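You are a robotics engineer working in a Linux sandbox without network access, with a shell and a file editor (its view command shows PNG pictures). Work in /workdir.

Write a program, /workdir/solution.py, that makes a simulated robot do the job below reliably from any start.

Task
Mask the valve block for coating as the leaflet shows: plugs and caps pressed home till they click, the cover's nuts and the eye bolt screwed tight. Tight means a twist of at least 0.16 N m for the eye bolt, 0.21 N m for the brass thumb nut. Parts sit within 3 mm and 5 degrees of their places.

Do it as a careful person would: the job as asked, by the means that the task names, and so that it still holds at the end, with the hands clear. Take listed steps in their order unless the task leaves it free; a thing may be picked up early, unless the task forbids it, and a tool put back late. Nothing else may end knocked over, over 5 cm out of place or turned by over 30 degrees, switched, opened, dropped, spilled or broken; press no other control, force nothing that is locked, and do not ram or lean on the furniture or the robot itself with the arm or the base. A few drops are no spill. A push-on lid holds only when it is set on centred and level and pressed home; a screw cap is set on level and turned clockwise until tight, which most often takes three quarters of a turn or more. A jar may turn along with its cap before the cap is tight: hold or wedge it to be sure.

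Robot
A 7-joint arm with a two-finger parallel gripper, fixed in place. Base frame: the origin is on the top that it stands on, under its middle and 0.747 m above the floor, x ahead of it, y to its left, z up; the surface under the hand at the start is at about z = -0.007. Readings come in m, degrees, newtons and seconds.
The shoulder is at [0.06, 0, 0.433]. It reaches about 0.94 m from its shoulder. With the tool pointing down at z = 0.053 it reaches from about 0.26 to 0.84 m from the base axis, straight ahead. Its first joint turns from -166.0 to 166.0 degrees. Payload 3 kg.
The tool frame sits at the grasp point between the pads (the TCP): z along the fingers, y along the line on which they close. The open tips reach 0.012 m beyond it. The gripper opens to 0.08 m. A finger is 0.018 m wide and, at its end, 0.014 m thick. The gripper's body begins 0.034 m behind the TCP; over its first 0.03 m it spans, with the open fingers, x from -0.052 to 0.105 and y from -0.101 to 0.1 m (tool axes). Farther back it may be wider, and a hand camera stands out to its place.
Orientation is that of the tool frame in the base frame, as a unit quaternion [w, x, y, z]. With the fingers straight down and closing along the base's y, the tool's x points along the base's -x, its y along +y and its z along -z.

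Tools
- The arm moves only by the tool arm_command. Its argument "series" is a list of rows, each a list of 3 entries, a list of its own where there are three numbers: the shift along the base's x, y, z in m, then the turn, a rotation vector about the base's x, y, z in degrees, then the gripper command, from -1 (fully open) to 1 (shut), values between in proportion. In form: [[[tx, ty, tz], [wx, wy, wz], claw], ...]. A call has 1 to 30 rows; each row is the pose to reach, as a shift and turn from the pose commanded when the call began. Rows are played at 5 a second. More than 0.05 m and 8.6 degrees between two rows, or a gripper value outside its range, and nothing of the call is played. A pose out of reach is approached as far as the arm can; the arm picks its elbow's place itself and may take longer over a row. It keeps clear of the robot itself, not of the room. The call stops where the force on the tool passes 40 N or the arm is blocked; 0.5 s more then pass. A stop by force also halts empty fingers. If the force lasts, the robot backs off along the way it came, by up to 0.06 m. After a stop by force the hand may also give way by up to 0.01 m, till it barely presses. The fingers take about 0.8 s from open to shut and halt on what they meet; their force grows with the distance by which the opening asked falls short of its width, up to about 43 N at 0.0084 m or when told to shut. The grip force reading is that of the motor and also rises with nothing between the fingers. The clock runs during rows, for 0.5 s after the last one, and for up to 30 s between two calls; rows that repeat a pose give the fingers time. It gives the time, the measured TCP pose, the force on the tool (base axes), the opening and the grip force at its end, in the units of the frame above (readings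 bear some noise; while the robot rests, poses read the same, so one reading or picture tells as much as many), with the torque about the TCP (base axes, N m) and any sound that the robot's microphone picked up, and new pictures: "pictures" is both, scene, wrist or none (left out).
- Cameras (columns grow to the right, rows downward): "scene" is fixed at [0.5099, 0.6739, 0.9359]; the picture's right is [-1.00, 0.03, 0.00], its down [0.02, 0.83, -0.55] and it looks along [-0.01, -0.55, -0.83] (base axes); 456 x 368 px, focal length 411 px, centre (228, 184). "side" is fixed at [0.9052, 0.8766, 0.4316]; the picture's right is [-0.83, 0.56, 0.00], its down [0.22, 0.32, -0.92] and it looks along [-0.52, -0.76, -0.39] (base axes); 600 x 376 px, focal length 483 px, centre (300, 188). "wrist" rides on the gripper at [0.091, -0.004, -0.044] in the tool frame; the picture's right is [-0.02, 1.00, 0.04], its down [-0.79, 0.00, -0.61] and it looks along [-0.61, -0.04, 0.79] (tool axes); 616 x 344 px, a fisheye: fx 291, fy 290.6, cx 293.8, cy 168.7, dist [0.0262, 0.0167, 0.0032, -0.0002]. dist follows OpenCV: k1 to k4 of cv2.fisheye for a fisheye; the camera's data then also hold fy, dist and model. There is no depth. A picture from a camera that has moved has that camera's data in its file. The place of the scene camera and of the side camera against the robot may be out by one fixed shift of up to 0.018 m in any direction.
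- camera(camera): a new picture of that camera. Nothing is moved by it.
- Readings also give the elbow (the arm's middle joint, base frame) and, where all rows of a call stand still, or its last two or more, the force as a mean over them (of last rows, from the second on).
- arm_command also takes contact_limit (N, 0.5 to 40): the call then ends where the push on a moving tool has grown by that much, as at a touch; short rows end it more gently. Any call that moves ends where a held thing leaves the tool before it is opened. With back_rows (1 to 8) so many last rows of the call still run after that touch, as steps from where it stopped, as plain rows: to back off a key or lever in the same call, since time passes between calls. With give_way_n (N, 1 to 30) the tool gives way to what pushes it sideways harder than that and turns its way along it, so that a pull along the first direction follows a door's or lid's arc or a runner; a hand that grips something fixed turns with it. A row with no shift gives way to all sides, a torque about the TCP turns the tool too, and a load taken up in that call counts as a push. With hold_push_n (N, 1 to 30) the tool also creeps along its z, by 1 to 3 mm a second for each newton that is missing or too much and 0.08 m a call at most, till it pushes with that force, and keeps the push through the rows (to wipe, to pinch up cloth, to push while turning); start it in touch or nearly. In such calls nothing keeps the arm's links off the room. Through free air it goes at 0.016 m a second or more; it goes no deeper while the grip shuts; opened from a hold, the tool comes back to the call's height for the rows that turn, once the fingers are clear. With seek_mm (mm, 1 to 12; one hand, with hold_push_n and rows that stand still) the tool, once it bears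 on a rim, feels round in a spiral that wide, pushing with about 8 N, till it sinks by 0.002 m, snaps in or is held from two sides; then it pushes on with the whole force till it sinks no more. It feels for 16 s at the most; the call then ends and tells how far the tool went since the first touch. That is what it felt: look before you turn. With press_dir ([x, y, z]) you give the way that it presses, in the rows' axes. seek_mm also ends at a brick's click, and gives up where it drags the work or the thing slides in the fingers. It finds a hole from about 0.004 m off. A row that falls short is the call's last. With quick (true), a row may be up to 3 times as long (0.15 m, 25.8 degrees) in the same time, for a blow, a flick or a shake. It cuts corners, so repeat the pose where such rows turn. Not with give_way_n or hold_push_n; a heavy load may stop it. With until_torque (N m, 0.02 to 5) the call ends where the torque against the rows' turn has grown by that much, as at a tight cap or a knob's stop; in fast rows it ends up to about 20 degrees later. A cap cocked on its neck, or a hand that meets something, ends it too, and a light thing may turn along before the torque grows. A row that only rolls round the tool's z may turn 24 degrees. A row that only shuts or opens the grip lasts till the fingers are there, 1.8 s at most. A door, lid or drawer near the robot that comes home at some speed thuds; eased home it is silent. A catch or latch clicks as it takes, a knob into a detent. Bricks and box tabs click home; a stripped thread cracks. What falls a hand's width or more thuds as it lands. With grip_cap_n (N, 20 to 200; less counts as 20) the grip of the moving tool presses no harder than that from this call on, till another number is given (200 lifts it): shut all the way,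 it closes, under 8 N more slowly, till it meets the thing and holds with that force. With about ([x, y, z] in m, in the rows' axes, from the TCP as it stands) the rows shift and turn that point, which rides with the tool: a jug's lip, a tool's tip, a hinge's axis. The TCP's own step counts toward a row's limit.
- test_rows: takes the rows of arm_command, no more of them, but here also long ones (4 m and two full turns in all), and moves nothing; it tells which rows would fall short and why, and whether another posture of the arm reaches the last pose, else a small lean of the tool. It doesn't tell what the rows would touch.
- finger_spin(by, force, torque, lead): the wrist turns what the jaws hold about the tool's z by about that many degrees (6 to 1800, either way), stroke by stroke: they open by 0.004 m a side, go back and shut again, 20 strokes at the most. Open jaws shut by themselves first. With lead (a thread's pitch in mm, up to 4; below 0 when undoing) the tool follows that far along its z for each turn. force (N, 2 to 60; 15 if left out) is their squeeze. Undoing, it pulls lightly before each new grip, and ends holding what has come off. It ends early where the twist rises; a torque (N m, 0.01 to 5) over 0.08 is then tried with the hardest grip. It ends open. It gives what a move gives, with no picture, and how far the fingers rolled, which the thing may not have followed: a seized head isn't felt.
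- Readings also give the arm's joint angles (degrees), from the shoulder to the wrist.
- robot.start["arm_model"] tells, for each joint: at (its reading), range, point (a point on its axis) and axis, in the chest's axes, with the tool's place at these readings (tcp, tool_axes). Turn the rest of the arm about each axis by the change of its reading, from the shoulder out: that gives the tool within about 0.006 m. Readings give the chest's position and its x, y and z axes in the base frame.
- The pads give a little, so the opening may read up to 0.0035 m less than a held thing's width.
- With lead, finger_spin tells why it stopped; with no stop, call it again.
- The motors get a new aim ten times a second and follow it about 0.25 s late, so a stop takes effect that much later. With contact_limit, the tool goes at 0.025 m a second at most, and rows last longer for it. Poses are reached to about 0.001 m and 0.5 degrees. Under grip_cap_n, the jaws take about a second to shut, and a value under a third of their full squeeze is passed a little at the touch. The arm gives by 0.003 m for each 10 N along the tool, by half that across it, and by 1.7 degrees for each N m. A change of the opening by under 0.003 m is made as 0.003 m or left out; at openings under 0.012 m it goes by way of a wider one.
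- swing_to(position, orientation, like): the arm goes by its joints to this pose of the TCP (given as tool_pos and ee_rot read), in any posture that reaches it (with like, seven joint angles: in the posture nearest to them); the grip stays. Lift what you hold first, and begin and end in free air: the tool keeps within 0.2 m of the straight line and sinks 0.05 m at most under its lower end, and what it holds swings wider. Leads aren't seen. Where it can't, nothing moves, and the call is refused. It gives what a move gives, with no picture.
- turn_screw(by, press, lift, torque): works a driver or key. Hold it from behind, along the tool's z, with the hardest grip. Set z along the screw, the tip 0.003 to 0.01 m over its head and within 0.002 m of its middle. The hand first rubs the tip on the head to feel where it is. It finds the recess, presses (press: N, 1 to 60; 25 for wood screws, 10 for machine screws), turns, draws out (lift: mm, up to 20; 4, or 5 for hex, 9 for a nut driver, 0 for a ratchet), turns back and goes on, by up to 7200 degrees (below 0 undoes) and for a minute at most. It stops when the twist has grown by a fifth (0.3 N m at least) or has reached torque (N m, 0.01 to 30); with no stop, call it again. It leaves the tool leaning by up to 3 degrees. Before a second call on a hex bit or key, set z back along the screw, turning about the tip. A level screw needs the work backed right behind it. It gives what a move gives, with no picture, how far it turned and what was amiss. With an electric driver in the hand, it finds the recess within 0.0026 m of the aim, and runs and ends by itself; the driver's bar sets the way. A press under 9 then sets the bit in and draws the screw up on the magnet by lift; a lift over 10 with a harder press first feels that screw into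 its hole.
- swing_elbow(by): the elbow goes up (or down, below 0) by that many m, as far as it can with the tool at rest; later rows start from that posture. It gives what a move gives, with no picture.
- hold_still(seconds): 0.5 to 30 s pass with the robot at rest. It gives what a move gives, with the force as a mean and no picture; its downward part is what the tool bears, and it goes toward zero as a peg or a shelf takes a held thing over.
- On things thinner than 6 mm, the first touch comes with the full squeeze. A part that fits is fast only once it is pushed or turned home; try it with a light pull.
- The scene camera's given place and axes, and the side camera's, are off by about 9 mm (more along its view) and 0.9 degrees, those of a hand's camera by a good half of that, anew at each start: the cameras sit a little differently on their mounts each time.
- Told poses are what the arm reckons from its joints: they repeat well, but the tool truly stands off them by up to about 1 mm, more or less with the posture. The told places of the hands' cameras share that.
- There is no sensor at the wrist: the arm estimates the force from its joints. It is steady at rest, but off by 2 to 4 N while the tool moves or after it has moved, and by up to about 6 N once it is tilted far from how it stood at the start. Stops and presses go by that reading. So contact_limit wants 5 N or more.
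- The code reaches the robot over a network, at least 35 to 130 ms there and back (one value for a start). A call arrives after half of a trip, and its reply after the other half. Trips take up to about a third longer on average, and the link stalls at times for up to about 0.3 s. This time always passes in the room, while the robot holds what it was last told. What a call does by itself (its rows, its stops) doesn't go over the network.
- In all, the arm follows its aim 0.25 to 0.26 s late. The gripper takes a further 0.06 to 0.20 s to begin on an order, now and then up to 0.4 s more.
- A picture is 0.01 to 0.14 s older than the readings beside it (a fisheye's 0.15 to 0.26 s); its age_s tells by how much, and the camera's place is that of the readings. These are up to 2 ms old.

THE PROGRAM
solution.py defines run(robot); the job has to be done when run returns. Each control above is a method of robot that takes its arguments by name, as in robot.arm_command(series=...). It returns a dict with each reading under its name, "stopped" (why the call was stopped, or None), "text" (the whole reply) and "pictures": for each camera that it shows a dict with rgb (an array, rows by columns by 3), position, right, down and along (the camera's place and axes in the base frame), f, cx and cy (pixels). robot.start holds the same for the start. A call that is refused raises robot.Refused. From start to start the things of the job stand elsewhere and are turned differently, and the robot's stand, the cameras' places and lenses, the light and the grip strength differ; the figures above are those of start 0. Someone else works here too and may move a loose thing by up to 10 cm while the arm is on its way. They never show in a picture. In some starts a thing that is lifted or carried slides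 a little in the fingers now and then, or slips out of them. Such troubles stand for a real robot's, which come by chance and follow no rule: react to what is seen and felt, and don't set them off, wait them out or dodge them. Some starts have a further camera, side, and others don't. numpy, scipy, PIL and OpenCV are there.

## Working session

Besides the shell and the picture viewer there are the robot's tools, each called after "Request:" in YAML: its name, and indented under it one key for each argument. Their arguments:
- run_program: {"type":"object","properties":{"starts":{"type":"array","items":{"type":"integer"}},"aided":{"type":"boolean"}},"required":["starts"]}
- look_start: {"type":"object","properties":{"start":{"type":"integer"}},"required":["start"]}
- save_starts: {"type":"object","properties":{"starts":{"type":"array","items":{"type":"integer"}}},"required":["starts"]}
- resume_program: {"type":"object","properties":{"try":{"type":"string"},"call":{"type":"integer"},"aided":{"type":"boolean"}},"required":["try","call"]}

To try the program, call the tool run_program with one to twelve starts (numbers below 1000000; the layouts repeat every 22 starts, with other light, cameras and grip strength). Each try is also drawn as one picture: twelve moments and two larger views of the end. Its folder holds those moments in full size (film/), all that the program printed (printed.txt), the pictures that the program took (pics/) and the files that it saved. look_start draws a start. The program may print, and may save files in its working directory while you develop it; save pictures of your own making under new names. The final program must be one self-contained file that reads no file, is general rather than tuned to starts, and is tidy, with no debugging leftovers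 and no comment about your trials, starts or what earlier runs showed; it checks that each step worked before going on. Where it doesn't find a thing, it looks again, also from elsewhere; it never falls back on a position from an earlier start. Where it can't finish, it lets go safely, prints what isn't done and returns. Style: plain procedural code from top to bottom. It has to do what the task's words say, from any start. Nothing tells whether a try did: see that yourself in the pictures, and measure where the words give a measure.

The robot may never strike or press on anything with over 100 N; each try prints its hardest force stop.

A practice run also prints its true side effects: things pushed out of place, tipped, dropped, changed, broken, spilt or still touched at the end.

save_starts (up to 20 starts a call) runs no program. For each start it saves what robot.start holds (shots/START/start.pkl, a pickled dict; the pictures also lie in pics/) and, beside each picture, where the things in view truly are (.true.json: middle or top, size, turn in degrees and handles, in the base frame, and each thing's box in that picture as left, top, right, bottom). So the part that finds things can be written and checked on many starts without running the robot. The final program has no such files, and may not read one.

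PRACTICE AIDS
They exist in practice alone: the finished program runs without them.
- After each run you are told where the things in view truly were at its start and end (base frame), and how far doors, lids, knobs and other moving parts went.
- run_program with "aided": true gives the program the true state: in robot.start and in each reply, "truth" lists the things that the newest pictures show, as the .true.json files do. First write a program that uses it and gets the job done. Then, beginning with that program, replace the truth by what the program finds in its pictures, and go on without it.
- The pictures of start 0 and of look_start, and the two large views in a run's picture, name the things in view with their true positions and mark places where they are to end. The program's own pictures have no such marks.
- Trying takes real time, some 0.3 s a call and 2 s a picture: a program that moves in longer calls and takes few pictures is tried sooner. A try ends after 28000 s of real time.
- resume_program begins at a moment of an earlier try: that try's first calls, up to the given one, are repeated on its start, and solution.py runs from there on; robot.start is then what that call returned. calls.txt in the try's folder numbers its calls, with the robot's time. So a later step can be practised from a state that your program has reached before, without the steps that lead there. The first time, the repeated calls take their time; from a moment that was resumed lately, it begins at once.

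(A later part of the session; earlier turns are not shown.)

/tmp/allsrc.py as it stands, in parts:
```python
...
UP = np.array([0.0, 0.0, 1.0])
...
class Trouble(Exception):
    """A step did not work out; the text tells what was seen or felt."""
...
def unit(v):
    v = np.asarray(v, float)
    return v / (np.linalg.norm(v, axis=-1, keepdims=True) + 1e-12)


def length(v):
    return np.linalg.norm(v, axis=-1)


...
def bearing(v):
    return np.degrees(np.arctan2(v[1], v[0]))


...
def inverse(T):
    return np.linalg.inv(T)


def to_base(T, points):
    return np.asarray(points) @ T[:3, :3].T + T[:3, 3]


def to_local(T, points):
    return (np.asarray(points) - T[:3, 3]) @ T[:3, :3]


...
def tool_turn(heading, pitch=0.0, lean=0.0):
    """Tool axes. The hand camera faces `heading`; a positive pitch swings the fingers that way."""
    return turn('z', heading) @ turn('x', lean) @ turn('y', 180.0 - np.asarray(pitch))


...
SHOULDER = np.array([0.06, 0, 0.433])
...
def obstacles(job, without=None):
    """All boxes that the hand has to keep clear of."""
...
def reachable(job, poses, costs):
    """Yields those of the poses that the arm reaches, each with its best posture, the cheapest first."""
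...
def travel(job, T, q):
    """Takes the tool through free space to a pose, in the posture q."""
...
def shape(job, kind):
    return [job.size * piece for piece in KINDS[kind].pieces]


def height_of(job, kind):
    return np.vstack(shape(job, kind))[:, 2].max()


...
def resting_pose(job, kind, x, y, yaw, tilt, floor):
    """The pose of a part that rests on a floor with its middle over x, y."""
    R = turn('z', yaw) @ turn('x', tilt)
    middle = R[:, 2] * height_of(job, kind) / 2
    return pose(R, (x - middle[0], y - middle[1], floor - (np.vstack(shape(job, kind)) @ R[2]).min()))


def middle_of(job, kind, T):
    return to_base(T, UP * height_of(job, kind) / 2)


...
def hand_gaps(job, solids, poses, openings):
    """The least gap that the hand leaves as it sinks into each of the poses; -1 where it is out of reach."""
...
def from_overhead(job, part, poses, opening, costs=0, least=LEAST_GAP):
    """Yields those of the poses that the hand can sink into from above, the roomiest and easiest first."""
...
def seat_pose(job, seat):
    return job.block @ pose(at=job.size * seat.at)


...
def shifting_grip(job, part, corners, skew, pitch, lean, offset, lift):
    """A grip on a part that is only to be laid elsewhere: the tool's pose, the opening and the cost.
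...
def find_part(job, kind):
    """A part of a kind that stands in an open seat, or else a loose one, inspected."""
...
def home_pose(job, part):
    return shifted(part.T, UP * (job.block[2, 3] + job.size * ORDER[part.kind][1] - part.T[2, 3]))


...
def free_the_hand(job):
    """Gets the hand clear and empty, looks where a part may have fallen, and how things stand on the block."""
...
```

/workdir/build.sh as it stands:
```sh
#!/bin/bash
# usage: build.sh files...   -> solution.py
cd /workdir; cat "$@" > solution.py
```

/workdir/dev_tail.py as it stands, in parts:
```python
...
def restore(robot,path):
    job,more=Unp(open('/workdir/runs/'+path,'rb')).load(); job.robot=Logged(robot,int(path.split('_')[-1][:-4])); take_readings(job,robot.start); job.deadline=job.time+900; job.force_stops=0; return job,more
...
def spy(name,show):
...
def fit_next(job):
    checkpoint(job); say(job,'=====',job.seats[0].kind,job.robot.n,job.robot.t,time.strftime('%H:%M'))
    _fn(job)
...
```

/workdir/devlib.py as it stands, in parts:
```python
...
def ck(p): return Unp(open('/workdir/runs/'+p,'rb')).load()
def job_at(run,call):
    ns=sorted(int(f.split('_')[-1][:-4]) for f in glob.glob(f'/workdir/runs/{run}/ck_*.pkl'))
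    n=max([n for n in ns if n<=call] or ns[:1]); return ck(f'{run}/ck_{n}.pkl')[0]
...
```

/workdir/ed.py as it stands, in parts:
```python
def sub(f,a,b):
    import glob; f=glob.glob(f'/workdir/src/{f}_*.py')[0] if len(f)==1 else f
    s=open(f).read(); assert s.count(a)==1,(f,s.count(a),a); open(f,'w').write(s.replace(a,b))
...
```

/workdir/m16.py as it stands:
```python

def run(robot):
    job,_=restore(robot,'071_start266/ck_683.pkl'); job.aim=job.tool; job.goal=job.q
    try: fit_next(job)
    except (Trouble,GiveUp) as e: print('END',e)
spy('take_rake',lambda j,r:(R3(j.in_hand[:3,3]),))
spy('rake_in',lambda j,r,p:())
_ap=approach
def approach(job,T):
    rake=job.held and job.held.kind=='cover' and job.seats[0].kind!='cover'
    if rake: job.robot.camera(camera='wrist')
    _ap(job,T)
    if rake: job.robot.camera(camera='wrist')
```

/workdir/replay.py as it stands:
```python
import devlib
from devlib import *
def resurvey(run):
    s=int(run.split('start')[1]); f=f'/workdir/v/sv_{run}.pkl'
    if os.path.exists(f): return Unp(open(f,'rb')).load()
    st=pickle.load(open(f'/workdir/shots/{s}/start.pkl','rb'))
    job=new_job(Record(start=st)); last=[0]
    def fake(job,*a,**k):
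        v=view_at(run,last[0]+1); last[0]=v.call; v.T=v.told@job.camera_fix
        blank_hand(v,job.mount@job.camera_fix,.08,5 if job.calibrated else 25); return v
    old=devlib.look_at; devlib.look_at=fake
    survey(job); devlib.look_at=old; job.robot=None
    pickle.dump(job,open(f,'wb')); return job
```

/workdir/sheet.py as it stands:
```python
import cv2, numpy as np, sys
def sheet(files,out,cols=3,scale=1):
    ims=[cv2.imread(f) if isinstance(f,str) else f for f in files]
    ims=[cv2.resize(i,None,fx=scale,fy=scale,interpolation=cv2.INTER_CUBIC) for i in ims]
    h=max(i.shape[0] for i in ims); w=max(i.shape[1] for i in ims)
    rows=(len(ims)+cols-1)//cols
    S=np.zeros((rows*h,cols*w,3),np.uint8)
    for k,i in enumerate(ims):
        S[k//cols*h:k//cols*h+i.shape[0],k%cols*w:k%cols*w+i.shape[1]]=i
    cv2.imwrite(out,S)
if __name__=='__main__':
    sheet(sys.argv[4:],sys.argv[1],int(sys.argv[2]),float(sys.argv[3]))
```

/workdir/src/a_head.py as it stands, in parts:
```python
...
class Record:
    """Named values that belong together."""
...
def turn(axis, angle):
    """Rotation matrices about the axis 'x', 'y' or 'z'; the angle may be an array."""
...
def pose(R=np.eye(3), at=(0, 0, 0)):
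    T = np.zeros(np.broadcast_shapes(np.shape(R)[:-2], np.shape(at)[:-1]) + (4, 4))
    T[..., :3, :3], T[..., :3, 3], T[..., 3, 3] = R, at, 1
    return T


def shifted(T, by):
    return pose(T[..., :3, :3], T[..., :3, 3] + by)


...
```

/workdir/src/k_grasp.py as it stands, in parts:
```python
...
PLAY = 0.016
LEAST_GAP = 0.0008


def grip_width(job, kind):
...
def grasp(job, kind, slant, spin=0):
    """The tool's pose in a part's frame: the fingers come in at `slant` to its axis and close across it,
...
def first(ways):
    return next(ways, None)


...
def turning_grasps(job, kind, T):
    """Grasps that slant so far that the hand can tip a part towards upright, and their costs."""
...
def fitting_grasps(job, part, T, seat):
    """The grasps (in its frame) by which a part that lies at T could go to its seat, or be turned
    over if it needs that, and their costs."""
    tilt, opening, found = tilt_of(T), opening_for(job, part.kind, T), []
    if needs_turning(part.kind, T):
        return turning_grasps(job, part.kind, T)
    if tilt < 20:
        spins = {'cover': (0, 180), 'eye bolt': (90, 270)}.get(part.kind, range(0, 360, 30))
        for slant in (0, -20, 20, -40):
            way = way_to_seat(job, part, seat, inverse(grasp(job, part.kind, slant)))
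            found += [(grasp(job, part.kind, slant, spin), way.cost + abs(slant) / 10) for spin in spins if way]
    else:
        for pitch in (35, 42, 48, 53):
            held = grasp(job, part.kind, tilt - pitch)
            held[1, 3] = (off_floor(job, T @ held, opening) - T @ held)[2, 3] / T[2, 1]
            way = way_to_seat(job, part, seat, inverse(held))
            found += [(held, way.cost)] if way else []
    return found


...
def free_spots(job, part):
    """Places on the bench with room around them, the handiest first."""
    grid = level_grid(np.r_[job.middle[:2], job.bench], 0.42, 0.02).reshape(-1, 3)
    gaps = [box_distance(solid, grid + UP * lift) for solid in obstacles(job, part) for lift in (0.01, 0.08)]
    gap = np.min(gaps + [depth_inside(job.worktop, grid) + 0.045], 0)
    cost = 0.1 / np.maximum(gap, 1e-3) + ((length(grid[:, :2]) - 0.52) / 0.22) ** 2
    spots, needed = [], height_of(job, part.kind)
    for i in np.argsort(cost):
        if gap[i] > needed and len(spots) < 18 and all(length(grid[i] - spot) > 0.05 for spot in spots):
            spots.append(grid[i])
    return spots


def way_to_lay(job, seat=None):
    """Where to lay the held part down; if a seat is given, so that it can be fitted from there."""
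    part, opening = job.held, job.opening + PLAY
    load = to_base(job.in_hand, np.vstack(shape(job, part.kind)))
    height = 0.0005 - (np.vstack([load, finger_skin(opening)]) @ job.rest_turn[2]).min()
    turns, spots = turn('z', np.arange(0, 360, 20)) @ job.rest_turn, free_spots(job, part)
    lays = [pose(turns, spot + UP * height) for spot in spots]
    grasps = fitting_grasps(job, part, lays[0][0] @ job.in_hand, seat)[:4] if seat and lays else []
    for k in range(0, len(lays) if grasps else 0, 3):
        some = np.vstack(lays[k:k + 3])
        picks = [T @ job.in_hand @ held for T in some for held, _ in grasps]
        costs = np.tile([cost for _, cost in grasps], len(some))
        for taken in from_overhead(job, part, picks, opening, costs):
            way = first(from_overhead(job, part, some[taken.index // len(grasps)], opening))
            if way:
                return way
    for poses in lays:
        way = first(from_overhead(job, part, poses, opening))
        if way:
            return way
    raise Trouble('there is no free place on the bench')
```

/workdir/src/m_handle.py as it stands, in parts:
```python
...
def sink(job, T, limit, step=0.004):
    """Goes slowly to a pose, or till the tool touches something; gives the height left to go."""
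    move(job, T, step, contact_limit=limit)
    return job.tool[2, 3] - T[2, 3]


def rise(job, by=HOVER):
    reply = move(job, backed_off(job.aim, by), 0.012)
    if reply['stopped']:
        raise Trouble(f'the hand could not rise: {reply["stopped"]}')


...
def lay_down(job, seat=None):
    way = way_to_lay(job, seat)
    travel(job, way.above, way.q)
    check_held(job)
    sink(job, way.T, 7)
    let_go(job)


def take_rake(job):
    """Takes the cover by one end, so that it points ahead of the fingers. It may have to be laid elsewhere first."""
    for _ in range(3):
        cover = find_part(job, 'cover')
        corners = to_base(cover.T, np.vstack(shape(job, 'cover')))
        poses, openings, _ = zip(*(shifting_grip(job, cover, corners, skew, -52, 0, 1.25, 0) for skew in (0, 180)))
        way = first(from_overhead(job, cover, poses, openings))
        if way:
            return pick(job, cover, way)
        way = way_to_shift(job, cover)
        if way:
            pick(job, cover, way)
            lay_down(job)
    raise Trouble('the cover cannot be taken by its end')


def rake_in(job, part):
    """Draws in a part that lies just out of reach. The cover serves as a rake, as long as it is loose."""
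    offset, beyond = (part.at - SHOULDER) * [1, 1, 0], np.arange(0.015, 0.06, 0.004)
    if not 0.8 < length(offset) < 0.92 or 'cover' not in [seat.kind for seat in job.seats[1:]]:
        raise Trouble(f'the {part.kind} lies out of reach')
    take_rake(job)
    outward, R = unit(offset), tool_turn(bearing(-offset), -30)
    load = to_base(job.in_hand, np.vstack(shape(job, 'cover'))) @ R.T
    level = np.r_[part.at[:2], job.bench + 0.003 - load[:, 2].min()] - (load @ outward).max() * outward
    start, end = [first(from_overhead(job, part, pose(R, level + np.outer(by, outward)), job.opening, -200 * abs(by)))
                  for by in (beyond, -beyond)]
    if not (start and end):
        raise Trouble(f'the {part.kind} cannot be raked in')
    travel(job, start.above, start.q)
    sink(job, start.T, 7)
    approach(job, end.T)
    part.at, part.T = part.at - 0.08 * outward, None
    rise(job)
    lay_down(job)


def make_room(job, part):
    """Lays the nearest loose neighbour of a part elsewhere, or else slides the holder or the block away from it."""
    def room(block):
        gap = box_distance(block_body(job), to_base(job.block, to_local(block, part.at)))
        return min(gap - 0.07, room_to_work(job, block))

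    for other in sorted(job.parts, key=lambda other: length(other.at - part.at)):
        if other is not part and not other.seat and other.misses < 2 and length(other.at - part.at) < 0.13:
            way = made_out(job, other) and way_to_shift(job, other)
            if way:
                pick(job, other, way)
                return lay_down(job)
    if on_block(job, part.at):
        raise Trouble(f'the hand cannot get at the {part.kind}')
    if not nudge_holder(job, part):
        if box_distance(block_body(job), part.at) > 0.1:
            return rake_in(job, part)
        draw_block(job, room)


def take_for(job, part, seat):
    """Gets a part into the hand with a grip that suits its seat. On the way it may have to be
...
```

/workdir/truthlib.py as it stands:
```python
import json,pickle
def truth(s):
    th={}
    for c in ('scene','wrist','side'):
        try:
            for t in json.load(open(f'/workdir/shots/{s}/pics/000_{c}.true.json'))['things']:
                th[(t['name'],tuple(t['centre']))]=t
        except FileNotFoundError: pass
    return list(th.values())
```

```bash
cd /workdir && cat > t57.py <<'E'
from devlib import *
job,_=ck('071_start266/ck_683.pkl')
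cover=[p for p in job.parts if p.kind=='cover'][0]
for x,y,yaw in((.287,-.007,-30),(.369,-.312,151),(.4,-.4,20),(.4,-.4,80)):
  cover.T=resting_pose(job,'cover',x,y,yaw,0,job.bench); cover.at=middle_of(job,'cover',cover.T)
  corners = to_base(cover.T, np.vstack(shape(job, 'cover')))
  for pitch in(-52,-48,-44):
    poses,op,c=map(np.array,zip(*(shifting_grip(job, cover, corners, skew, pitch, 0, 1.25, 0) for skew in (0, 180))))
    print(x,yaw,pitch,op,hand_gaps(job,obstacles(job,cover),poses,op),to_local(cover.T,poses[0][:3,3]),poses[0][:3,2]@cover.T[:3,:3],len(list(from_overhead(job,cover,poses,op))))
E
python3 t57.py; grep "likeliest.*cover" runs/075_start266/log.txt | head -5
```

```text
0.287 -30 -52 [0.0521 0.0521] [-0.0208 -0.0504] [ 0.     -0.0437  0.0155] [-0.      0.788  -0.6157] 0
0.287 -30 -48 [0.0521 0.0521] [-0.0209 -0.0459] [ 0.     -0.0437  0.0157] [-0.      0.7431 -0.6691] 0
0.287 -30 -44 [0.0521 0.0521] [-0.0184 -0.0407] [ 0.     -0.0437  0.0159] [-0.      0.6947 -0.7193] 0
0.369 151 -52 [0.0521 0.0521] [-0.0203 -0.0149] [ 0.     -0.0437  0.0155] [-0.      0.788  -0.6157] 0
0.369 151 -48 [0.0521 0.0521] [-0.0201 -0.0141] [ 0.     -0.0437  0.0157] [-0.      0.7431 -0.6691] 0
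0.369 151 -44 [0.0521 0.0521] [-0.0194 -0.0131] [ 0.     -0.0437  0.0159] [-0.      0.6947 -0.7193] 0
0.4 20 -52 [0.0521 0.0521] [ 0.0022 -0.0095] [ 0.     -0.0438  0.0155] [-0.      0.788  -0.6157] 1
0.4 20 -48 [0.0521 0.0521] [ 0.0072 -0.0074] [ 0.     -0.0438  0.0157] [-0.      0.7431 -0.6691] 1
0.4 20 -44 [0.0521 0.0521] [ 0.0121 -0.0068] [ 0.     -0.0438  0.0159] [-0.      0.6947 -0.7193] 1
0.4 80 -52 [0.0521 0.0521] [-0.0144 -0.0109] [-0.     -0.0437  0.0155] [-0.      0.788  -0.6157] 0
0.4 80 -48 [0.0521 0.0521] [-0.0143 -0.01  ] [-0.     -0.0437  0.0157] [-0.      0.7431 -0.6691] 0
0.4 80 -44 [0.0521 0.0521] [-0.014  -0.0086] [-0.     -0.0437  0.0159] [-0.      0.6947 -0.7193] 0
   # likeliest 1 cover 0.98 tilt 0 [0.287, -0.007, -0.002]
   # likeliest 1 cover 0.97 tilt 0 [0.329, -0.293, -0.002]
   # likeliest 1 cover 0.98 tilt 0 [0.369, -0.313, -0.002]
   # likeliest 1 cover 0.97 tilt 0 [0.369, -0.314, -0.002]
   # likeliest 1 cover 0.98 tilt 0 [0.369, -0.313, -0.002]
```

```bash
cd /workdir && grep -n -B2 -A2 "^PARKING" src/*.py; grep -n "^def shifted" -A3 src/a_head.py; python3 - <<'E'
import re
def sub(f,a,b):
    s=open('/workdir/src/'+f).read(); assert s.count(a)==1,(f,a); open('/workdir/src/'+f,'w').write(s.replace(a,b))
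s=open('/workdir/src/m_handle.py').read()
a=s.index('def take_rake'); b=s.index('def rake_in'); open('/workdir/src/m_handle.py','w').write(s[:a]+s[b:])
sub('m_handle.py',"or 'cover' not in [seat.kind for seat in job.seats[1:]]:","or part.kind in ('cover', 'nut', 'eye bolt'):")
sub('m_handle.py','Draws in a part that lies just out of reach. The cover serves as a rake, as long as it is loose.','Draws in a plug or cap that lies just out of reach. The cover, still loose then, serves as a rake.')
sub('m_handle.py',"    take_rake(job)\n","    take_for(job, find_part(job, 'cover'), AS_RAKE)\n")
sub('k_grasp.py',"LEAST_GAP = 0.0008\n","LEAST_GAP = 0.0008\nAS_RAKE = Record(kind='cover')  # stands in for a seat when the cover is to be held by one end\n")
sub('k_grasp.py','''        return turning_grasps(job, part.kind, T)
''','''        return turning_grasps(job, part.kind, T)
    if seat is AS_RAKE:
        by_its_end = shifted(grasp(job, part.kind, -51), (0, -0.044 * job.size, 0))
        return [(pose(turn('z', spin)) @ by_its_end, 0) for spin in (0, 180)]
''')
E
sed -i "/spy('take_rake'/d" m16.py; ./build.sh src/*.py dev_tail.py m16.py
```

```text
src/f_block.py-19-TIGHT = {'nut': 0.21, 'eye bolt': 0.16}
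src/f_block.py-20-# The eye bolt is first stood in a wide, open port, where the fingers can take it flat from above.
src/f_block.py:21:PARKING = Record(kind='eye bolt', at=HOLE_PLACES[8] - UP * 0.012, rim=0, hole=None)
src/f_block.py-22-
src/f_block.py-23-
86:def shifted(T, by):
87-    return pose(T[..., :3, :3], T[..., :3, 3] + by)
88-
89-
```

Request:
resume_program:
  try: "071_start266"
  call: 683
  aided: true

```text
start 266: the program ran to its end; ended at 1995 s after 548 calls; force stops 0; side effects: none; picture: runs/076_start266/film.png
truly, at the start (base frame, m): flange cover middle [0.287, -0.007, -0.002], turned -30.0 degrees; red masking plug middle [0.498, -0.478, 0.004], turned 132.0 degrees; red masking plug middle [0.53, -0.553, 0.004], turned 13.0 degrees; blue masking plug middle [0.641, -0.575, 0.0], turned 6.0 degrees; blue masking plug middle [0.695, -0.403, 0.0], turned 25.0 degrees; blue masking plug middle [0.619, -0.388, 0.0], turned 139.0 degrees; green masking plug middle [0.4, -0.329, -0.001], turned -42.0 degrees; green masking plug middle [0.542, -0.618, -0.001], turned 135.0 degrees; yellow stud cap middle [0.266, -0.196, -0.001], turned -102.0 degrees; yellow stud cap middle [0.289, -0.341, -0.001], turned 68.0 degrees; yellow stud cap middle [0.138, -0.178, -0.001], turned 80.0 degrees; yellow stud cap middle [0.595, -0.573, -0.001], turned -80.0 degrees; brass thumb nut middle [0.296, -0.232, 0.0], turned 151.0 degrees; brass thumb nut middle [0.657, -0.508, 0.0], turned -144.0 degrees; eye bolt middle [0.317, -0.42, -0.001], turned -30.0 degrees
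truly, at the end (base frame, m): flange cover middle [0.411, -0.293, 0.02], turned 121.0 degrees; red masking plug middle [0.538, -0.265, 0.035], turned -21.0 degrees; red masking plug middle [0.485, -0.225, 0.035], turned -46.0 degrees; blue masking plug middle [0.508, -0.194, 0.035], turned -16.0 degrees; blue masking plug middle [0.458, -0.205, 0.035], turned -161.0 degrees; blue masking plug middle [0.488, -0.276, 0.035], turned -169.0 degrees; green masking plug middle [0.511, -0.245, 0.035], turned -70.0 degrees; green masking plug middle [0.461, -0.256, 0.035], turned -25.0 degrees; yellow stud cap middle [0.434, -0.238, 0.043], turned -85.0 degrees; yellow stud cap middle [0.483, -0.173, 0.043], turned -95.0 degrees; yellow stud cap middle [0.562, -0.233, 0.043], turned -121.0 degrees; yellow stud cap middle [0.656, -0.639, -0.001], turned 19.0 degrees; brass thumb nut middle [0.296, -0.232, 0.0], turned 151.0 degrees; brass thumb nut middle [0.657, -0.508, 0.0], turned -144.0 degrees; eye bolt middle [0.317, -0.42, -0.001], turned -30.0 degrees; valve block middle [0.447, -0.197, 0.026], turned -37.0 degrees
Trying again, since a swing ended short: the held thing left the tool; the commanded pose is now the measured one.
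Trying again, since the cap cannot be raked in.
Trying again, since the cap cannot be raked in.
Trying again, since the cap cannot be raked in.
Trying again, since the cap cannot be raked in.
Trying again, since the cap cannot be raked in.
Trying again, since the cap cannot be raked in.
Trying again, since the cap cannot be raked in.
Trying again, since the cap cannot be raked in.
Trying again, since the cap cannot be raked in.
Trying again, since the cap cannot be raked in.
Trying again, since the cap cannot be raked in.
Trying again, since the cap cannot be raked in.
Trying again, since the cap cannot be raked in.
END no try with a cap has worked
```

```bash
cd /workdir; grep -n "likeliest.*cover\|TROUBLE\|heard" runs/076_start266/log.txt | cut -c1-200 | head -50; cat > t57.py <<'E'
from devlib import *
job,_=ck('071_start266/ck_683.pkl')
cover=[p for p in job.parts if p.kind=='cover'][0]; part=[p for p in job.parts if p.at[1]<-.55][0]; part.at=np.array([.656,-.639,0])
job.held=cover; job.in_hand=inverse(shifted(grasp(job,'cover',-51),(0,-.044*job.size,0))); job.opening=.042
offset, beyond = (part.at - SHOULDER) * [1, 1, 0], np.arange(0.015, 0.06, 0.004)
print(length(offset),job.bench,job.holder.T[:3,3],job.holder.half)
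for pitch in (-25,-30,-35):
  outward, R = unit(offset), tool_turn(bearing(-offset), pitch)
  load = to_base(job.in_hand, np.vstack(shape(job, 'cover'))) @ R.T
  level = np.r_[part.at[:2], job.bench + 0.003 - load[:, 2].min()] - (load @ outward).max() * outward
  print((load @ outward).max(),load[:,2].min())
  for by in (beyond,-beyond):
    P=pose(R, level + np.outer(by, outward)); print(hand_gaps(job,obstacles(job,part),P,np.full(len(P),.042)).round(3),[w.index for w in reachable(job,P,0*by)],[w.index for w in from_overhead(job,part,P,.042)])
E
python3 t57.py | sed 's/np.int64//g'
```

```text
16:   # TROUBLE in inspect no cap is to be made out where one was seen
21:   # TROUBLE in inspect no cap is to be made out where one was seen
37:   # TROUBLE in inspect no cap is to be made out where one was seen
42:   # likeliest 1 cover 0.98 tilt 0 [0.287, -0.008, -0.002]
54:   # TROUBLE in lay_down a swing ended short: the held thing left the tool; the commanded pose is now the measured one
89:   # likeliest 1 cover 0.99 tilt 0 [0.368, -0.333, -0.002]
107:   # likeliest 1 cover 0.98 tilt 0 [0.308, -0.313, -0.002]
116:   # TROUBLE in rake_in the cap cannot be raked in
163:   # likeliest 1 cover 0.98 tilt 0 [0.359, -0.269, -0.002]
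173:   # TROUBLE in rake_in the cap cannot be raked in
202:   # likeliest 1 cover 0.89 tilt 0 [0.427, -0.316, -0.002]
212:   # TROUBLE in rake_in the cap cannot be raked in
241:   # likeliest 1 cover 0.96 tilt 0 [0.352, -0.264, -0.002]
250:   # TROUBLE in rake_in the cap cannot be raked in
278:   # likeliest 1 cover 0.87 tilt 0 [0.365, -0.27, -0.002]
288:   # TROUBLE in rake_in the cap cannot be raked in
317:   # likeliest 1 cover 0.91 tilt 0 [0.41, -0.295, -0.002]
327:   # TROUBLE in rake_in the cap cannot be raked in
356:   # likeliest 1 cover 0.91 tilt 0 [0.411, -0.293, -0.002]
366:   # TROUBLE in rake_in the cap cannot be raked in
397:   # likeliest 1 cover 0.91 tilt 0 [0.411, -0.294, -0.002]
407:   # TROUBLE in rake_in the cap cannot be raked in
436:   # likeliest 1 cover 0.98 tilt 0 [0.353, -0.262, -0.002]
446:   # TROUBLE in rake_in the cap cannot be raked in
477:   # likeliest 1 cover 0.9 tilt 0 [0.407, -0.298, -0.002]
487:   # TROUBLE in rake_in the cap cannot be raked in
516:   # likeliest 1 cover 0.98 tilt 0 [0.355, -0.264, -0.002]
526:   # TROUBLE in rake_in the cap cannot be raked in
554:   # likeliest 1 cover 0.88 tilt 0 [0.368, -0.272, -0.002]
563:   # TROUBLE in rake_in the cap cannot be raked in
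591:   # likeliest 1 cover 0.89 tilt 0 [0.37, -0.268, -0.002]
601:   # TROUBLE in rake_in the cap cannot be raked in
0.8738060425517783 -0.008575839725792067 [ 0.5678 -0.429   0.037 ] [0.0822 0.0105 0.0456]
0.08314202385054428 -0.05617439015914521
[ 0.017  0.02   0.021  0.023  0.025  0.028  0.03   0.03   0.03   0.03  -1.    -1.   ] [(0), (1), (2), (3), (4), (5), (6), (7), (8), (9)] [(3), (2), (1), (4), (0), (5), (6), (7), (8), (9)]
[-0.005 -0.006 -0.009 -0.013 -0.013 -0.013 -0.013 -0.013 -0.013 -0.013 -0.013 -0.013] [(11), (10), (9), (8), (7), (6), (5), (4), (3), (2), (1), (0)] []
0.08670083789158126 -0.04921216621246127
[0.005 0.007 0.007 0.008 0.011 0.014 0.017 0.021 0.024 0.028 0.03  0.03 ] [(0), (1), (2), (3), (4), (5), (6), (7), (8), (9), (10), (11)] [(5), (6), (4), (7), (3), (1), (2), (8), (0), (9), (10), (11)]
[-0.011 -0.014 -0.014 -0.014 -0.014 -0.014 -0.014 -0.014 -0.014 -0.014 -0.014 -0.014] [(11), (10), (9), (8), (7), (6), (5), (4), (3), (2), (1), (0)] []
0.08959980620486602 -0.04187540796578214
[-0.006 -0.006 -0.006 -0.003  0.     0.001  0.004  0.008  0.01   0.014  0.015  0.017] [(0), (1), (2), (3), (4), (5), (6), (7), (8), (9), (10), (11)] [(7), (8), (9), (6), (10), (11)]
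[-0.014 -0.014 -0.015 -0.014 -0.014 -0.014 -0.015 -0.014 -0.015 -0.014 -0.015 -0.014] [(7), (6), (8), (5), (9), (4), (3), (2), (10), (1), (0), (11)] []
```

```bash
cd /workdir && python3 - <<'E'
def sub(f,a,b):
    s=open('/workdir/src/'+f).read(); assert s.count(a)==1,(f,a); open('/workdir/src/'+f,'w').write(s.replace(a,b))
s=open('/workdir/src/m_handle.py').read()
a=s.index('def rake_in'); b=s.index('def make_room'); open('/workdir/src/m_handle.py','w').write(s[:a]+'''def way_to_rake(job, part, outward, side):
    """The way to dip the held cover's far edge to the bench well beyond a part (1) or short of it (-1), or None."""
    poses, costs = [], []
    for pitch, distance in product((-30, -22, -14, -6), np.arange(0.015, 0.06, 0.004)):
        R = tool_turn(bearing(-outward), pitch)
        load = to_base(job.in_hand, np.vstack(shape(job, 'cover'))) @ R.T
        over = np.r_[part.at[:2], job.bench + 0.003 - load[:, 2].min()]
        poses.append(pose(R, over + (side * distance - (load @ outward).max()) * outward))
        costs.append(-200 * distance)
    return first(from_overhead(job, part, poses, job.opening, np.array(costs), 0.005))


def rake_in(job, part):
    """Draws in a plug or cap that lies just out of reach. The cover, still loose then, serves as a rake."""
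    offset = (part.at - SHOULDER) * [1, 1, 0]
    if not 0.8 < length(offset) < 0.92 or part.kind in ('cover', 'nut', 'eye bolt'):
        raise Trouble(f'the {part.kind} lies out of reach')
    take_for(job, find_part(job, 'cover'), AS_RAKE)
    start, end = [way_to_rake(job, part, unit(offset), side) for side in (1, -1)]
    if not (start and end):
        raise Trouble(f'the {part.kind} cannot be raked in')
    travel(job, start.above, start.q)
    sink(job, start.T, 7)
    approach(job, end.T)
    part.at, part.T = part.at - 0.08 * unit(offset), None
    rise(job)
    lay_down(job)


'''+s[b:])
sub('k_grasp.py',"spots, needed = [], height_of(job, part.kind)","spots, needed = [], 0.06 if part.kind == 'cover' else height_of(job, part.kind)")
sub('k_grasp.py',"""    lays = [pose(turns, spot + UP * height) for spot in spots]
""","""    overhang = turns @ middle_of(job, part.kind, job.in_hand) * [1, 1, 0]
    lays = [pose(turns, spot + UP * height - overhang) for spot in spots]
""")
E
cat > t57.py <<'E'
from devlib import *
job,_=ck('071_start266/ck_683.pkl')
cover=[p for p in job.parts if p.kind=='cover'][0]; part=[p for p in job.parts if p.at[1]<-.55][0]; part.at=np.array([.656,-.639,0])
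job.held=cover; job.in_hand=inverse(shifted(grasp(job,'cover',-51),(0,-.044*job.size,0))); job.opening=.042
for s in(1,-1):
    w=way_to_rake(job,part,unit((part.at-SHOULDER)*[1,1,0]),s); print(w and (w.index//12,w.index%12,w.T[:3,3],w.q.round()))
for d in sorted(glob.glob('runs/05[012]_start*')):
    j=job_at(d[5:],0); c=[p for p in j.parts if p.kind=='cover']
    if c: print(len(free_spots(j,c[0])),end=' ')
E
python3 t57.py; ./build.sh src/*.py dev_tail.py m16.py
```

```text
(np.int64(0), np.int64(11), array([ 0.6371, -0.6187,  0.0436]), array([ -47.,   79.,    0.,   54.,   -0.,   18., -180.]))
(np.int64(3), np.int64(11), array([ 0.572 , -0.549 ,  0.0727]), array([ -47.,   59.,    0.,   76.,   -0.,   39., -180.]))
6 2 3 2 5 5 3 5 4 9 3 5 2 6 3 9 2 9 2 0 3 7 7 4 3 3 5 5 3 4 6 4 11 11 4 
```

```bash
cd /workdir && sed -i "s/\[\], 0.06 if part.kind == 'cover' else height_of/[], 0.04 if part.kind == 'cover' else height_of/" src/k_grasp.py && python3 t57.py | tail -1; ./build.sh src/*.py dev_tail.py m16.py
```

```text
15 9 12 12 15 16 15 14 17 18 17 18 9 17 14 18 16 17 9 5 12 18 18 12 12 12 18 18 12 16 16 18 18 18 15 
```

Request:
resume_program:
  try: "071_start266"
  call: 683
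  aided: true

```text
start 266: the program ran to its end; ended at 1703 s after 319 calls; force stops 0; side effects: none; picture: runs/077_start266/film.png
truly, at the start (base frame, m): flange cover middle [0.287, -0.007, -0.002], turned -30.0 degrees; red masking plug middle [0.498, -0.478, 0.004], turned 132.0 degrees; red masking plug middle [0.53, -0.553, 0.004], turned 13.0 degrees; blue masking plug middle [0.641, -0.575, 0.0], turned 6.0 degrees; blue masking plug middle [0.695, -0.403, 0.0], turned 25.0 degrees; blue masking plug middle [0.619, -0.388, 0.0], turned 139.0 degrees; green masking plug middle [0.4, -0.329, -0.001], turned -42.0 degrees; green masking plug middle [0.542, -0.618, -0.001], turned 135.0 degrees; yellow stud cap middle [0.266, -0.196, -0.001], turned -102.0 degrees; yellow stud cap middle [0.289, -0.341, -0.001], turned 68.0 degrees; yellow stud cap middle [0.138, -0.178, -0.001], turned 80.0 degrees; yellow stud cap middle [0.595, -0.573, -0.001], turned -80.0 degrees; brass thumb nut middle [0.296, -0.232, 0.0], turned 151.0 degrees; brass thumb nut middle [0.657, -0.508, 0.0], turned -144.0 degrees; eye bolt middle [0.317, -0.42, -0.001], turned -30.0 degrees
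truly, at the end (base frame, m): flange cover middle [0.331, -0.292, -0.002], turned 90.0 degrees; red masking plug middle [0.538, -0.265, 0.035], turned -21.0 degrees; red masking plug middle [0.485, -0.225, 0.035], turned -46.0 degrees; blue masking plug middle [0.508, -0.194, 0.035], turned -16.0 degrees; blue masking plug middle [0.458, -0.205, 0.035], turned -161.0 degrees; blue masking plug middle [0.488, -0.276, 0.035], turned -169.0 degrees; green masking plug middle [0.511, -0.245, 0.035], turned -70.0 degrees; green masking plug middle [0.461, -0.256, 0.035], turned -25.0 degrees; yellow stud cap middle [0.434, -0.238, 0.043], turned -85.0 degrees; yellow stud cap middle [0.483, -0.173, 0.043], turned -95.0 degrees; yellow stud cap middle [0.562, -0.233, 0.043], turned -121.0 degrees; yellow stud cap middle [0.513, -0.298, 0.043], turned 17.0 degrees; brass thumb nut middle [0.296, -0.232, 0.0], turned 151.0 degrees; brass thumb nut middle [0.428, -0.411, 0.0], turned 55.0 degrees; eye bolt middle [0.317, -0.42, -0.001], turned -30.0 degrees; plug holder middle [0.561, -0.398, 0.037], turned -51.0 degrees
Trying again, since the cap lies out of reach.
Trying again, since the cap is not to be seen between the fingers.
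Trying again, since the cap is not to be seen between the fingers.
```

```bash
cd /workdir; grep -n "#\|heard" runs/077_start266/log.txt | grep -v "block_by\|refit\|mouth\|by_its" | cut -c1-130 | head -64; n=$(grep -n "# rake_in" runs/077_start266/log.txt | head -1 | cut -d: -f1); sed -n "$((n-12)),${n}p" runs/077_start266/log.txt | cut -c1-210
```

```text
1:   # checkpoint 683
2:   # ===== cap 683 0 15:28
5:   # likeliest 1 nut 0.88 tilt 0 [0.656, -0.509, -0.0]
9:   # likeliest 2 nut 0.91 tilt 0 [0.656, -0.509, -0.0]
15:   # likeliest 1 cap 0.0 tilt 90 [0.593, -0.573, -0.001]
16:   # TROUBLE in inspect no cap is to be made out where one was seen
20:   # likeliest 1 cap 0.0 tilt 90 [0.139, -0.178, -0.001]
21:   # TROUBLE in inspect no cap is to be made out where one was seen
26:   # likeliest 1 cap 0.92 tilt 90 [0.656, -0.639, -0.001]
31:   # likeliest 2 cap 0.91 tilt 90 [0.655, -0.639, -0.001]
33:   # way_to_shift
36:   # likeliest 1 cap 0.0 tilt 90 [0.593, -0.573, -0.001]
37:   # TROUBLE in inspect no cap is to be made out where one was seen
38:   # nudge_holder False
42:   # likeliest 1 cover 0.98 tilt 0 [0.287, -0.008, -0.002]
44:   # way_to_shift
60:   # likeliest 1 cover 0.98 tilt 0 [0.429, -0.413, -0.002]
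84:   # rake_in
85:   # make_room
89:   # likeliest 1 cap 0.93 tilt 90 [0.601, -0.571, -0.001]
94:   # likeliest 2 cap 0.96 tilt 90 [0.601, -0.57, -0.001]
96:   # way_to_shift
100:   # likeliest 1 nut 0.94 tilt 0 [0.656, -0.509, -0.0]
103:   # likeliest 2 nut 0.93 tilt 0 [0.657, -0.509, -0.0]
105:   # way_to_shift
122:   # make_room
126:   # likeliest 1 cap 0.96 tilt 90 [0.602, -0.57, -0.001]
130:   # likeliest 2 cap 0.97 tilt 90 [0.601, -0.57, -0.001]
132:   # way_to_shift
142:   # nudge_holder True
143:   # make_room
148:   # likeliest 1 cap 0.96 tilt 90 [0.601, -0.57, -0.001]
151:   # likeliest 2 cap 0.95 tilt 90 [0.601, -0.571, -0.001]
153:   # way_to_shift
154:   # nudge_holder False
155:   # TROUBLE in rake_in the cap lies out of reach
166:   # likeliest 1 nut 0.89 tilt 0 [0.296, -0.233, -0.0]
171:   # likeliest 2 nut 0.88 tilt 0 [0.296, -0.233, -0.0]
179:   # likeliest 1 cap 0.96 tilt 90 [0.602, -0.57, -0.001]
183:   # likeliest 2 cap 0.96 tilt 90 [0.601, -0.571, -0.001]
185:   # way_to_shift
200:   # likeliest 1 cap 0.93 tilt 90 [0.43, -0.492, -0.001]
204:   # likeliest 2 cap 0.94 tilt 90 [0.43, -0.492, -0.001]
215:   # righted 8 -52
224:   # likeliest 1 cap 0.87 tilt 180 [0.489, -0.492, 0.004]
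227:   # likeliest 2 cap 0.93 tilt 0 [0.489, -0.493, 0.004]
247:   # TROUBLE in cap_slide the cap is not to be seen between the fingers
265:   # likeliest 1 cap 0.93 tilt 180 [0.489, -0.493, 0.004]
269:   # likeliest 2 cap 0.96 tilt 0 [0.489, -0.493, 0.004]
292:   # cap_slide -1.0 err [0.1 0.4 0.4] 0 0.0144 1.9 call 944
296:   # TROUBLE in cap_slide the cap is not to be seen between the fingers
315:   # likeliest 1 cap 0.93 tilt 180 [0.489, -0.493, 0.004]
319:   # likeliest 2 cap 0.96 tilt 0 [0.488, -0.493, 0.004]
333:   # cap_slide -2.0 err [ 0.7 -0.3 -1.1] 0 0.015 3.0 call 985
337:   # cap_slide -1.0 err [ 0.9 -0.4 -1.4] 3 0.0154 2.8 call 989
341:   # set_in None
349:1001 1701.1 arm_c {'contact_limit': 28, 'rows': (16, [0.0, 0.0, -15.0], 0.0, 1.0)} [0.5127, -0.2974, 0.0683] F [1.0, -0.6, 0.9
743 1220.6 swing {'q': [-48, 42, 0, 110, -1, 20, -178], 'dq': 1, 'err': 0.8} [0.4939, -0.4795, 0.1238] F [0.6, -0.4, -1.5] M 0.03 o 0.0448 31.0 stops so far: 1, the hardest at 40 N
744 1223.0 swing {'q': [-48, 79, 1, 53, -3, 18, -178], 'dq': 3, 'err': 0.5} [0.6371, -0.6192, 0.0838] F [0.1, -1.0, -0.3] M 0.14 o 0.0448 31.3 stops so far: 1, the hardest at 40 N
745 1225.9 arm_c {'contact_limit': 7, 'rows': (11, [0.0, 0.0, -40.0], 0.0, 1.0)} [0.6363, -0.6188, 0.0439] F [0.4, -0.7, -0.6] M 0.12 o 0.0448 30.6 stops so far: 1, the hardest at 40 N
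747 1230.8 arm_c {'contact_limit': 10, 'rows': (20, [-65.0, 69.8, 29.0], 24.0, 1.0)} [0.5713, -0.5492, 0.0722] F [1.2, -1.8, -1.5] M 0.04 o 0.0448 30.7 stops so far: 1, the hardest at 40 N
749 1232.3 arm_c {'rows': (4, [0.0, 0.0, 40.0], 0.0, 1.0)} [0.5713, -0.549, 0.1123] F [0.2, -1.0, -1.8] M -0.12 o 0.0448 31.0 stops so far: 1, the hardest at 40 N
750 1235.0 swing {'q': [-51, 32, 3, 118, -3, 42, -178], 'dq': 1, 'err': 0.6} [0.427, -0.4108, 0.1532] F [1.8, -1.1, -2.2] M -0.01 o 0.0448 31.2 stops so far: 1, the hardest at 40 N
751 1238.4 swing {'q': [-58, 29, 0, 134, 55, 47, -89], 'dq': 0, 'err': 0.2} [0.347, -0.3165, 0.1112] F [1.9, -0.5, -2.1] M 0.12 o 0.0448 31.1 stops so far: 1, the hardest at 40 N
752 1241.7 swing {'q': [-67, 27, -1, 151, 112, 52, 0], 'dq': 0, 'err': 0.4} [0.2852, -0.2929, 0.0986] F [1.3, -2.4, 0.7] M 0.21 o 0.0448 30.9 stops so far: 1, the hardest at 40 N
753 1242.8 swing {'q': [-67, 37, -1, 146, 114, 53, -3], 'dq': 0, 'err': 0.8} [0.2853, -0.2936, 0.049] F [0.4, -1.1, 1.2] M 0.12 o 0.0448 30.9 stops so far: 1, the hardest at 40 N
754 1245.7 arm_c {'contact_limit': 7, 'rows': (11, [0.0, 0.0, -40.0], 0.0, 1.0)} [0.2859, -0.2927, 0.0093] F [0.5, -1.4, 0.4] M 0.23 o 0.0448 31.2 stops so far: 1, the hardest at 40 N
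755 1246.9 arm_c {'grip_cap_n': 200, 'rows': (2, [0, 0, 0], 0.0, -0.44)} [0.2858, -0.2929, 0.0092] F [1.1, -1.8, 1.3] M 0.23 o 0.0576 0.1 stops so far: 1, the hardest at 40 N
756 1248.3 arm_c {'rows': (4, [0.0, 0.0, 40.0], 0.0, -0.44)} [0.2852, -0.2928, 0.0488] F [1.1, -1.5, 0.8] M 0.04 o 0.0576 0.0 stops so far: 1, the hardest at 40 N
   # rake_in
```

```bash
cd /workdir; cat > t58.py <<'E'
from replay import *
job=resurvey('071_start262')
job.parts=[p for p in job.parts if p.kind=='eye bolt']
for seat in list(job.seats[:14]):
    p=Record(kind=seat.kind,seat=seat,T=seat_pose(job,seat),trust=4,misses=0,failures=0,turned=0,spread=1,is_rough=False)
    p=Record(**{**vars(job.parts[0]),**vars(p)})
    job.parts.append(p)
    if length(p.T[:2,3]-(.544,.247))>.01:
        p.T=home_pose(job,p); job.filled.add(seat.hole); job.seats.remove(seat)
    p.at=middle_of(job,p.kind,p.T)
print([s.kind for s in job.seats]); job.claw=0.15
pickle.dump((job,{}),open('runs/071_start262/ck_1078.pkl','wb'))
E
python3 t58.py; cat > m17.py <<'E'

def run(robot):
    job,_=restore(robot,'071_start262/ck_1078.pkl'); job.aim=job.tool; job.goal=job.q
    try:
        rise(job)
        while job.seats:
            free_the_hand(job); fit_next(job)
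    except (Trouble,GiveUp) as e: print('END',e)
spy('roll',lambda j,r,w,a,s:(round(a),'elbow',j.robot.last['elbow'][1],r))
E
./build.sh src/*.py dev_tail.py m17.py
```

```text
['nut', 'eye bolt']
```

Request:
resume_program:
  try: "071_start262"
  call: 1078
  aided: true

```text
start 262: the program ran to its end; ended at 2039 s after 195 calls; force stops 0; side effects: none; picture: runs/078_start262/film.png
truly, at the start (base frame, m): flange cover middle [0.486, 0.608, 0.001], turned -77.0 degrees; red masking plug middle [0.226, 0.235, 0.007], turned 74.0 degrees; red masking plug middle [0.286, 0.244, 0.007], turned 37.0 degrees; blue masking plug middle [0.56, 0.467, 0.004], turned 32.0 degrees; blue masking plug middle [0.313, 0.485, 0.004], turned 52.0 degrees; blue masking plug middle [0.015, 0.438, 0.004], turned -128.0 degrees; green masking plug middle [0.373, 0.521, 0.002], turned -159.0 degrees; green masking plug middle [0.463, 0.497, 0.002], turned -14.0 degrees; yellow stud cap middle [0.237, 0.539, 0.002], turned -53.0 degrees; yellow stud cap middle [0.703, 0.508, 0.002], turned 175.0 degrees; yellow stud cap middle [0.545, 0.562, 0.002], turned -122.0 degrees; yellow stud cap middle [0.194, 0.167, 0.002], turned 82.0 degrees; brass thumb nut middle [0.057, 0.404, 0.003], turned -14.0 degrees; brass thumb nut middle [0.05, 0.271, 0.003], turned -178.0 degrees; eye bolt middle [0.293, 0.414, 0.002], turned -168.0 degrees; leaflet middle [0.622, 0.107, 0.118], turned -166.0 degrees
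truly, at the end (base frame, m): flange cover middle [0.554, 0.279, 0.043], turned 163.0 degrees; red masking plug middle [0.362, 0.339, 0.037], turned 28.0 degrees; red masking plug middle [0.423, 0.32, 0.037], turned 35.0 degrees; blue masking plug middle [0.411, 0.284, 0.037], turned 61.0 degrees; blue masking plug middle [0.453, 0.31, 0.037], turned -28.0 degrees; blue masking plug middle [0.403, 0.365, 0.037], turned 49.0 degrees; green masking plug middle [0.434, 0.355, 0.037], turned 1.0 degrees; green masking plug middle [0.392, 0.329, 0.037], turned 158.0 degrees; yellow stud cap middle [0.35, 0.301, 0.045], turned 64.0 degrees; yellow stud cap middle [0.464, 0.347, 0.045], turned 170.0 degrees; yellow stud cap middle [0.441, 0.273, 0.045], turned 151.0 degrees; yellow stud cap middle [0.374, 0.376, 0.045], turned -49.0 degrees; brass thumb nut middle [0.564, 0.31, 0.057], turned -141.0 degrees; brass thumb nut middle [0.544, 0.246, 0.057], turned -166.0 degrees; eye bolt middle [0.491, 0.294, 0.045], turned -7.0 degrees; valve block middle [0.465, 0.306, 0.028], turned 163.0 degrees
```

```bash
cd /workdir && grep "# roll" runs/078_start262/log.txt | awk '{printf "%s:%.3f ",$3,$5}'; echo; grep "# try_twist\|# stroke" runs/078_start262/log.txt | cut -c1-130; ./build.sh src/*.py && python3 lint.py | grep -v "^set never\|^words"; cp solution.py good/final_f.py; cp -r src good/src078; wc -l solution.py; sed -n 1,14p solution.py
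```

```text
123:0.182 -240:0.028 216:0.169 -210:0.034 211:0.171 -210:0.032 210:0.170 -210:0.034 210:0.169 -210:0.034 210:0.171 -210:0.031 210:0.168 -210:0.033 210:0.167 -210:0.031 209:0.168 -200:0.035 202:0.168 -210:0.033 45:0.060 120:0.138 -200:0.030 120:0.105 -120:0.031 120:0.109 66:0.214 -180:0.106 150:0.197 -180:0.089 173:0.194 -180:0.084 178:0.193 -180:0.082 179:0.192 -180:0.080 180:0.191 -180:0.081 180:0.190 -180:0.079 180:0.189 -180:0.078 180:0.189 -180:0.077 180:0.189 -180:0.078 180:0.165 74:0.169 
   # try_twist 2176 None
   # try_twist 2296 the twist at the wrist rose to the torque asked for
   # try_twist 2416 the twist at the wrist rose to the torque asked for
   # stroke 1786 sweep 298 stop (0.0066, 0.007)
   # stroke 1792 sweep 298 stop (0.007, 0.0074)
unused top ['run']
undefined top solid
undefined top _
undefined top x
undefined top y
long []
2348 solution.py
"""Mask the valve block: plugs, stud caps, flange cover, thumb nuts and eye bolt.

Lengths are in metres and angles in degrees. A pose is a 4 x 4 matrix in the base frame.
All that is known of the robot and the bench is kept in one record, `job`.
"""
from itertools import islice, product

import cv2
import numpy as np
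from scipy import ndimage
from scipy.optimize import least_squares, minimize
from scipy.sparse.csgraph import dijkstra
from scipy.spatial import ConvexHull
from scipy.spatial.transform import Rotation
```

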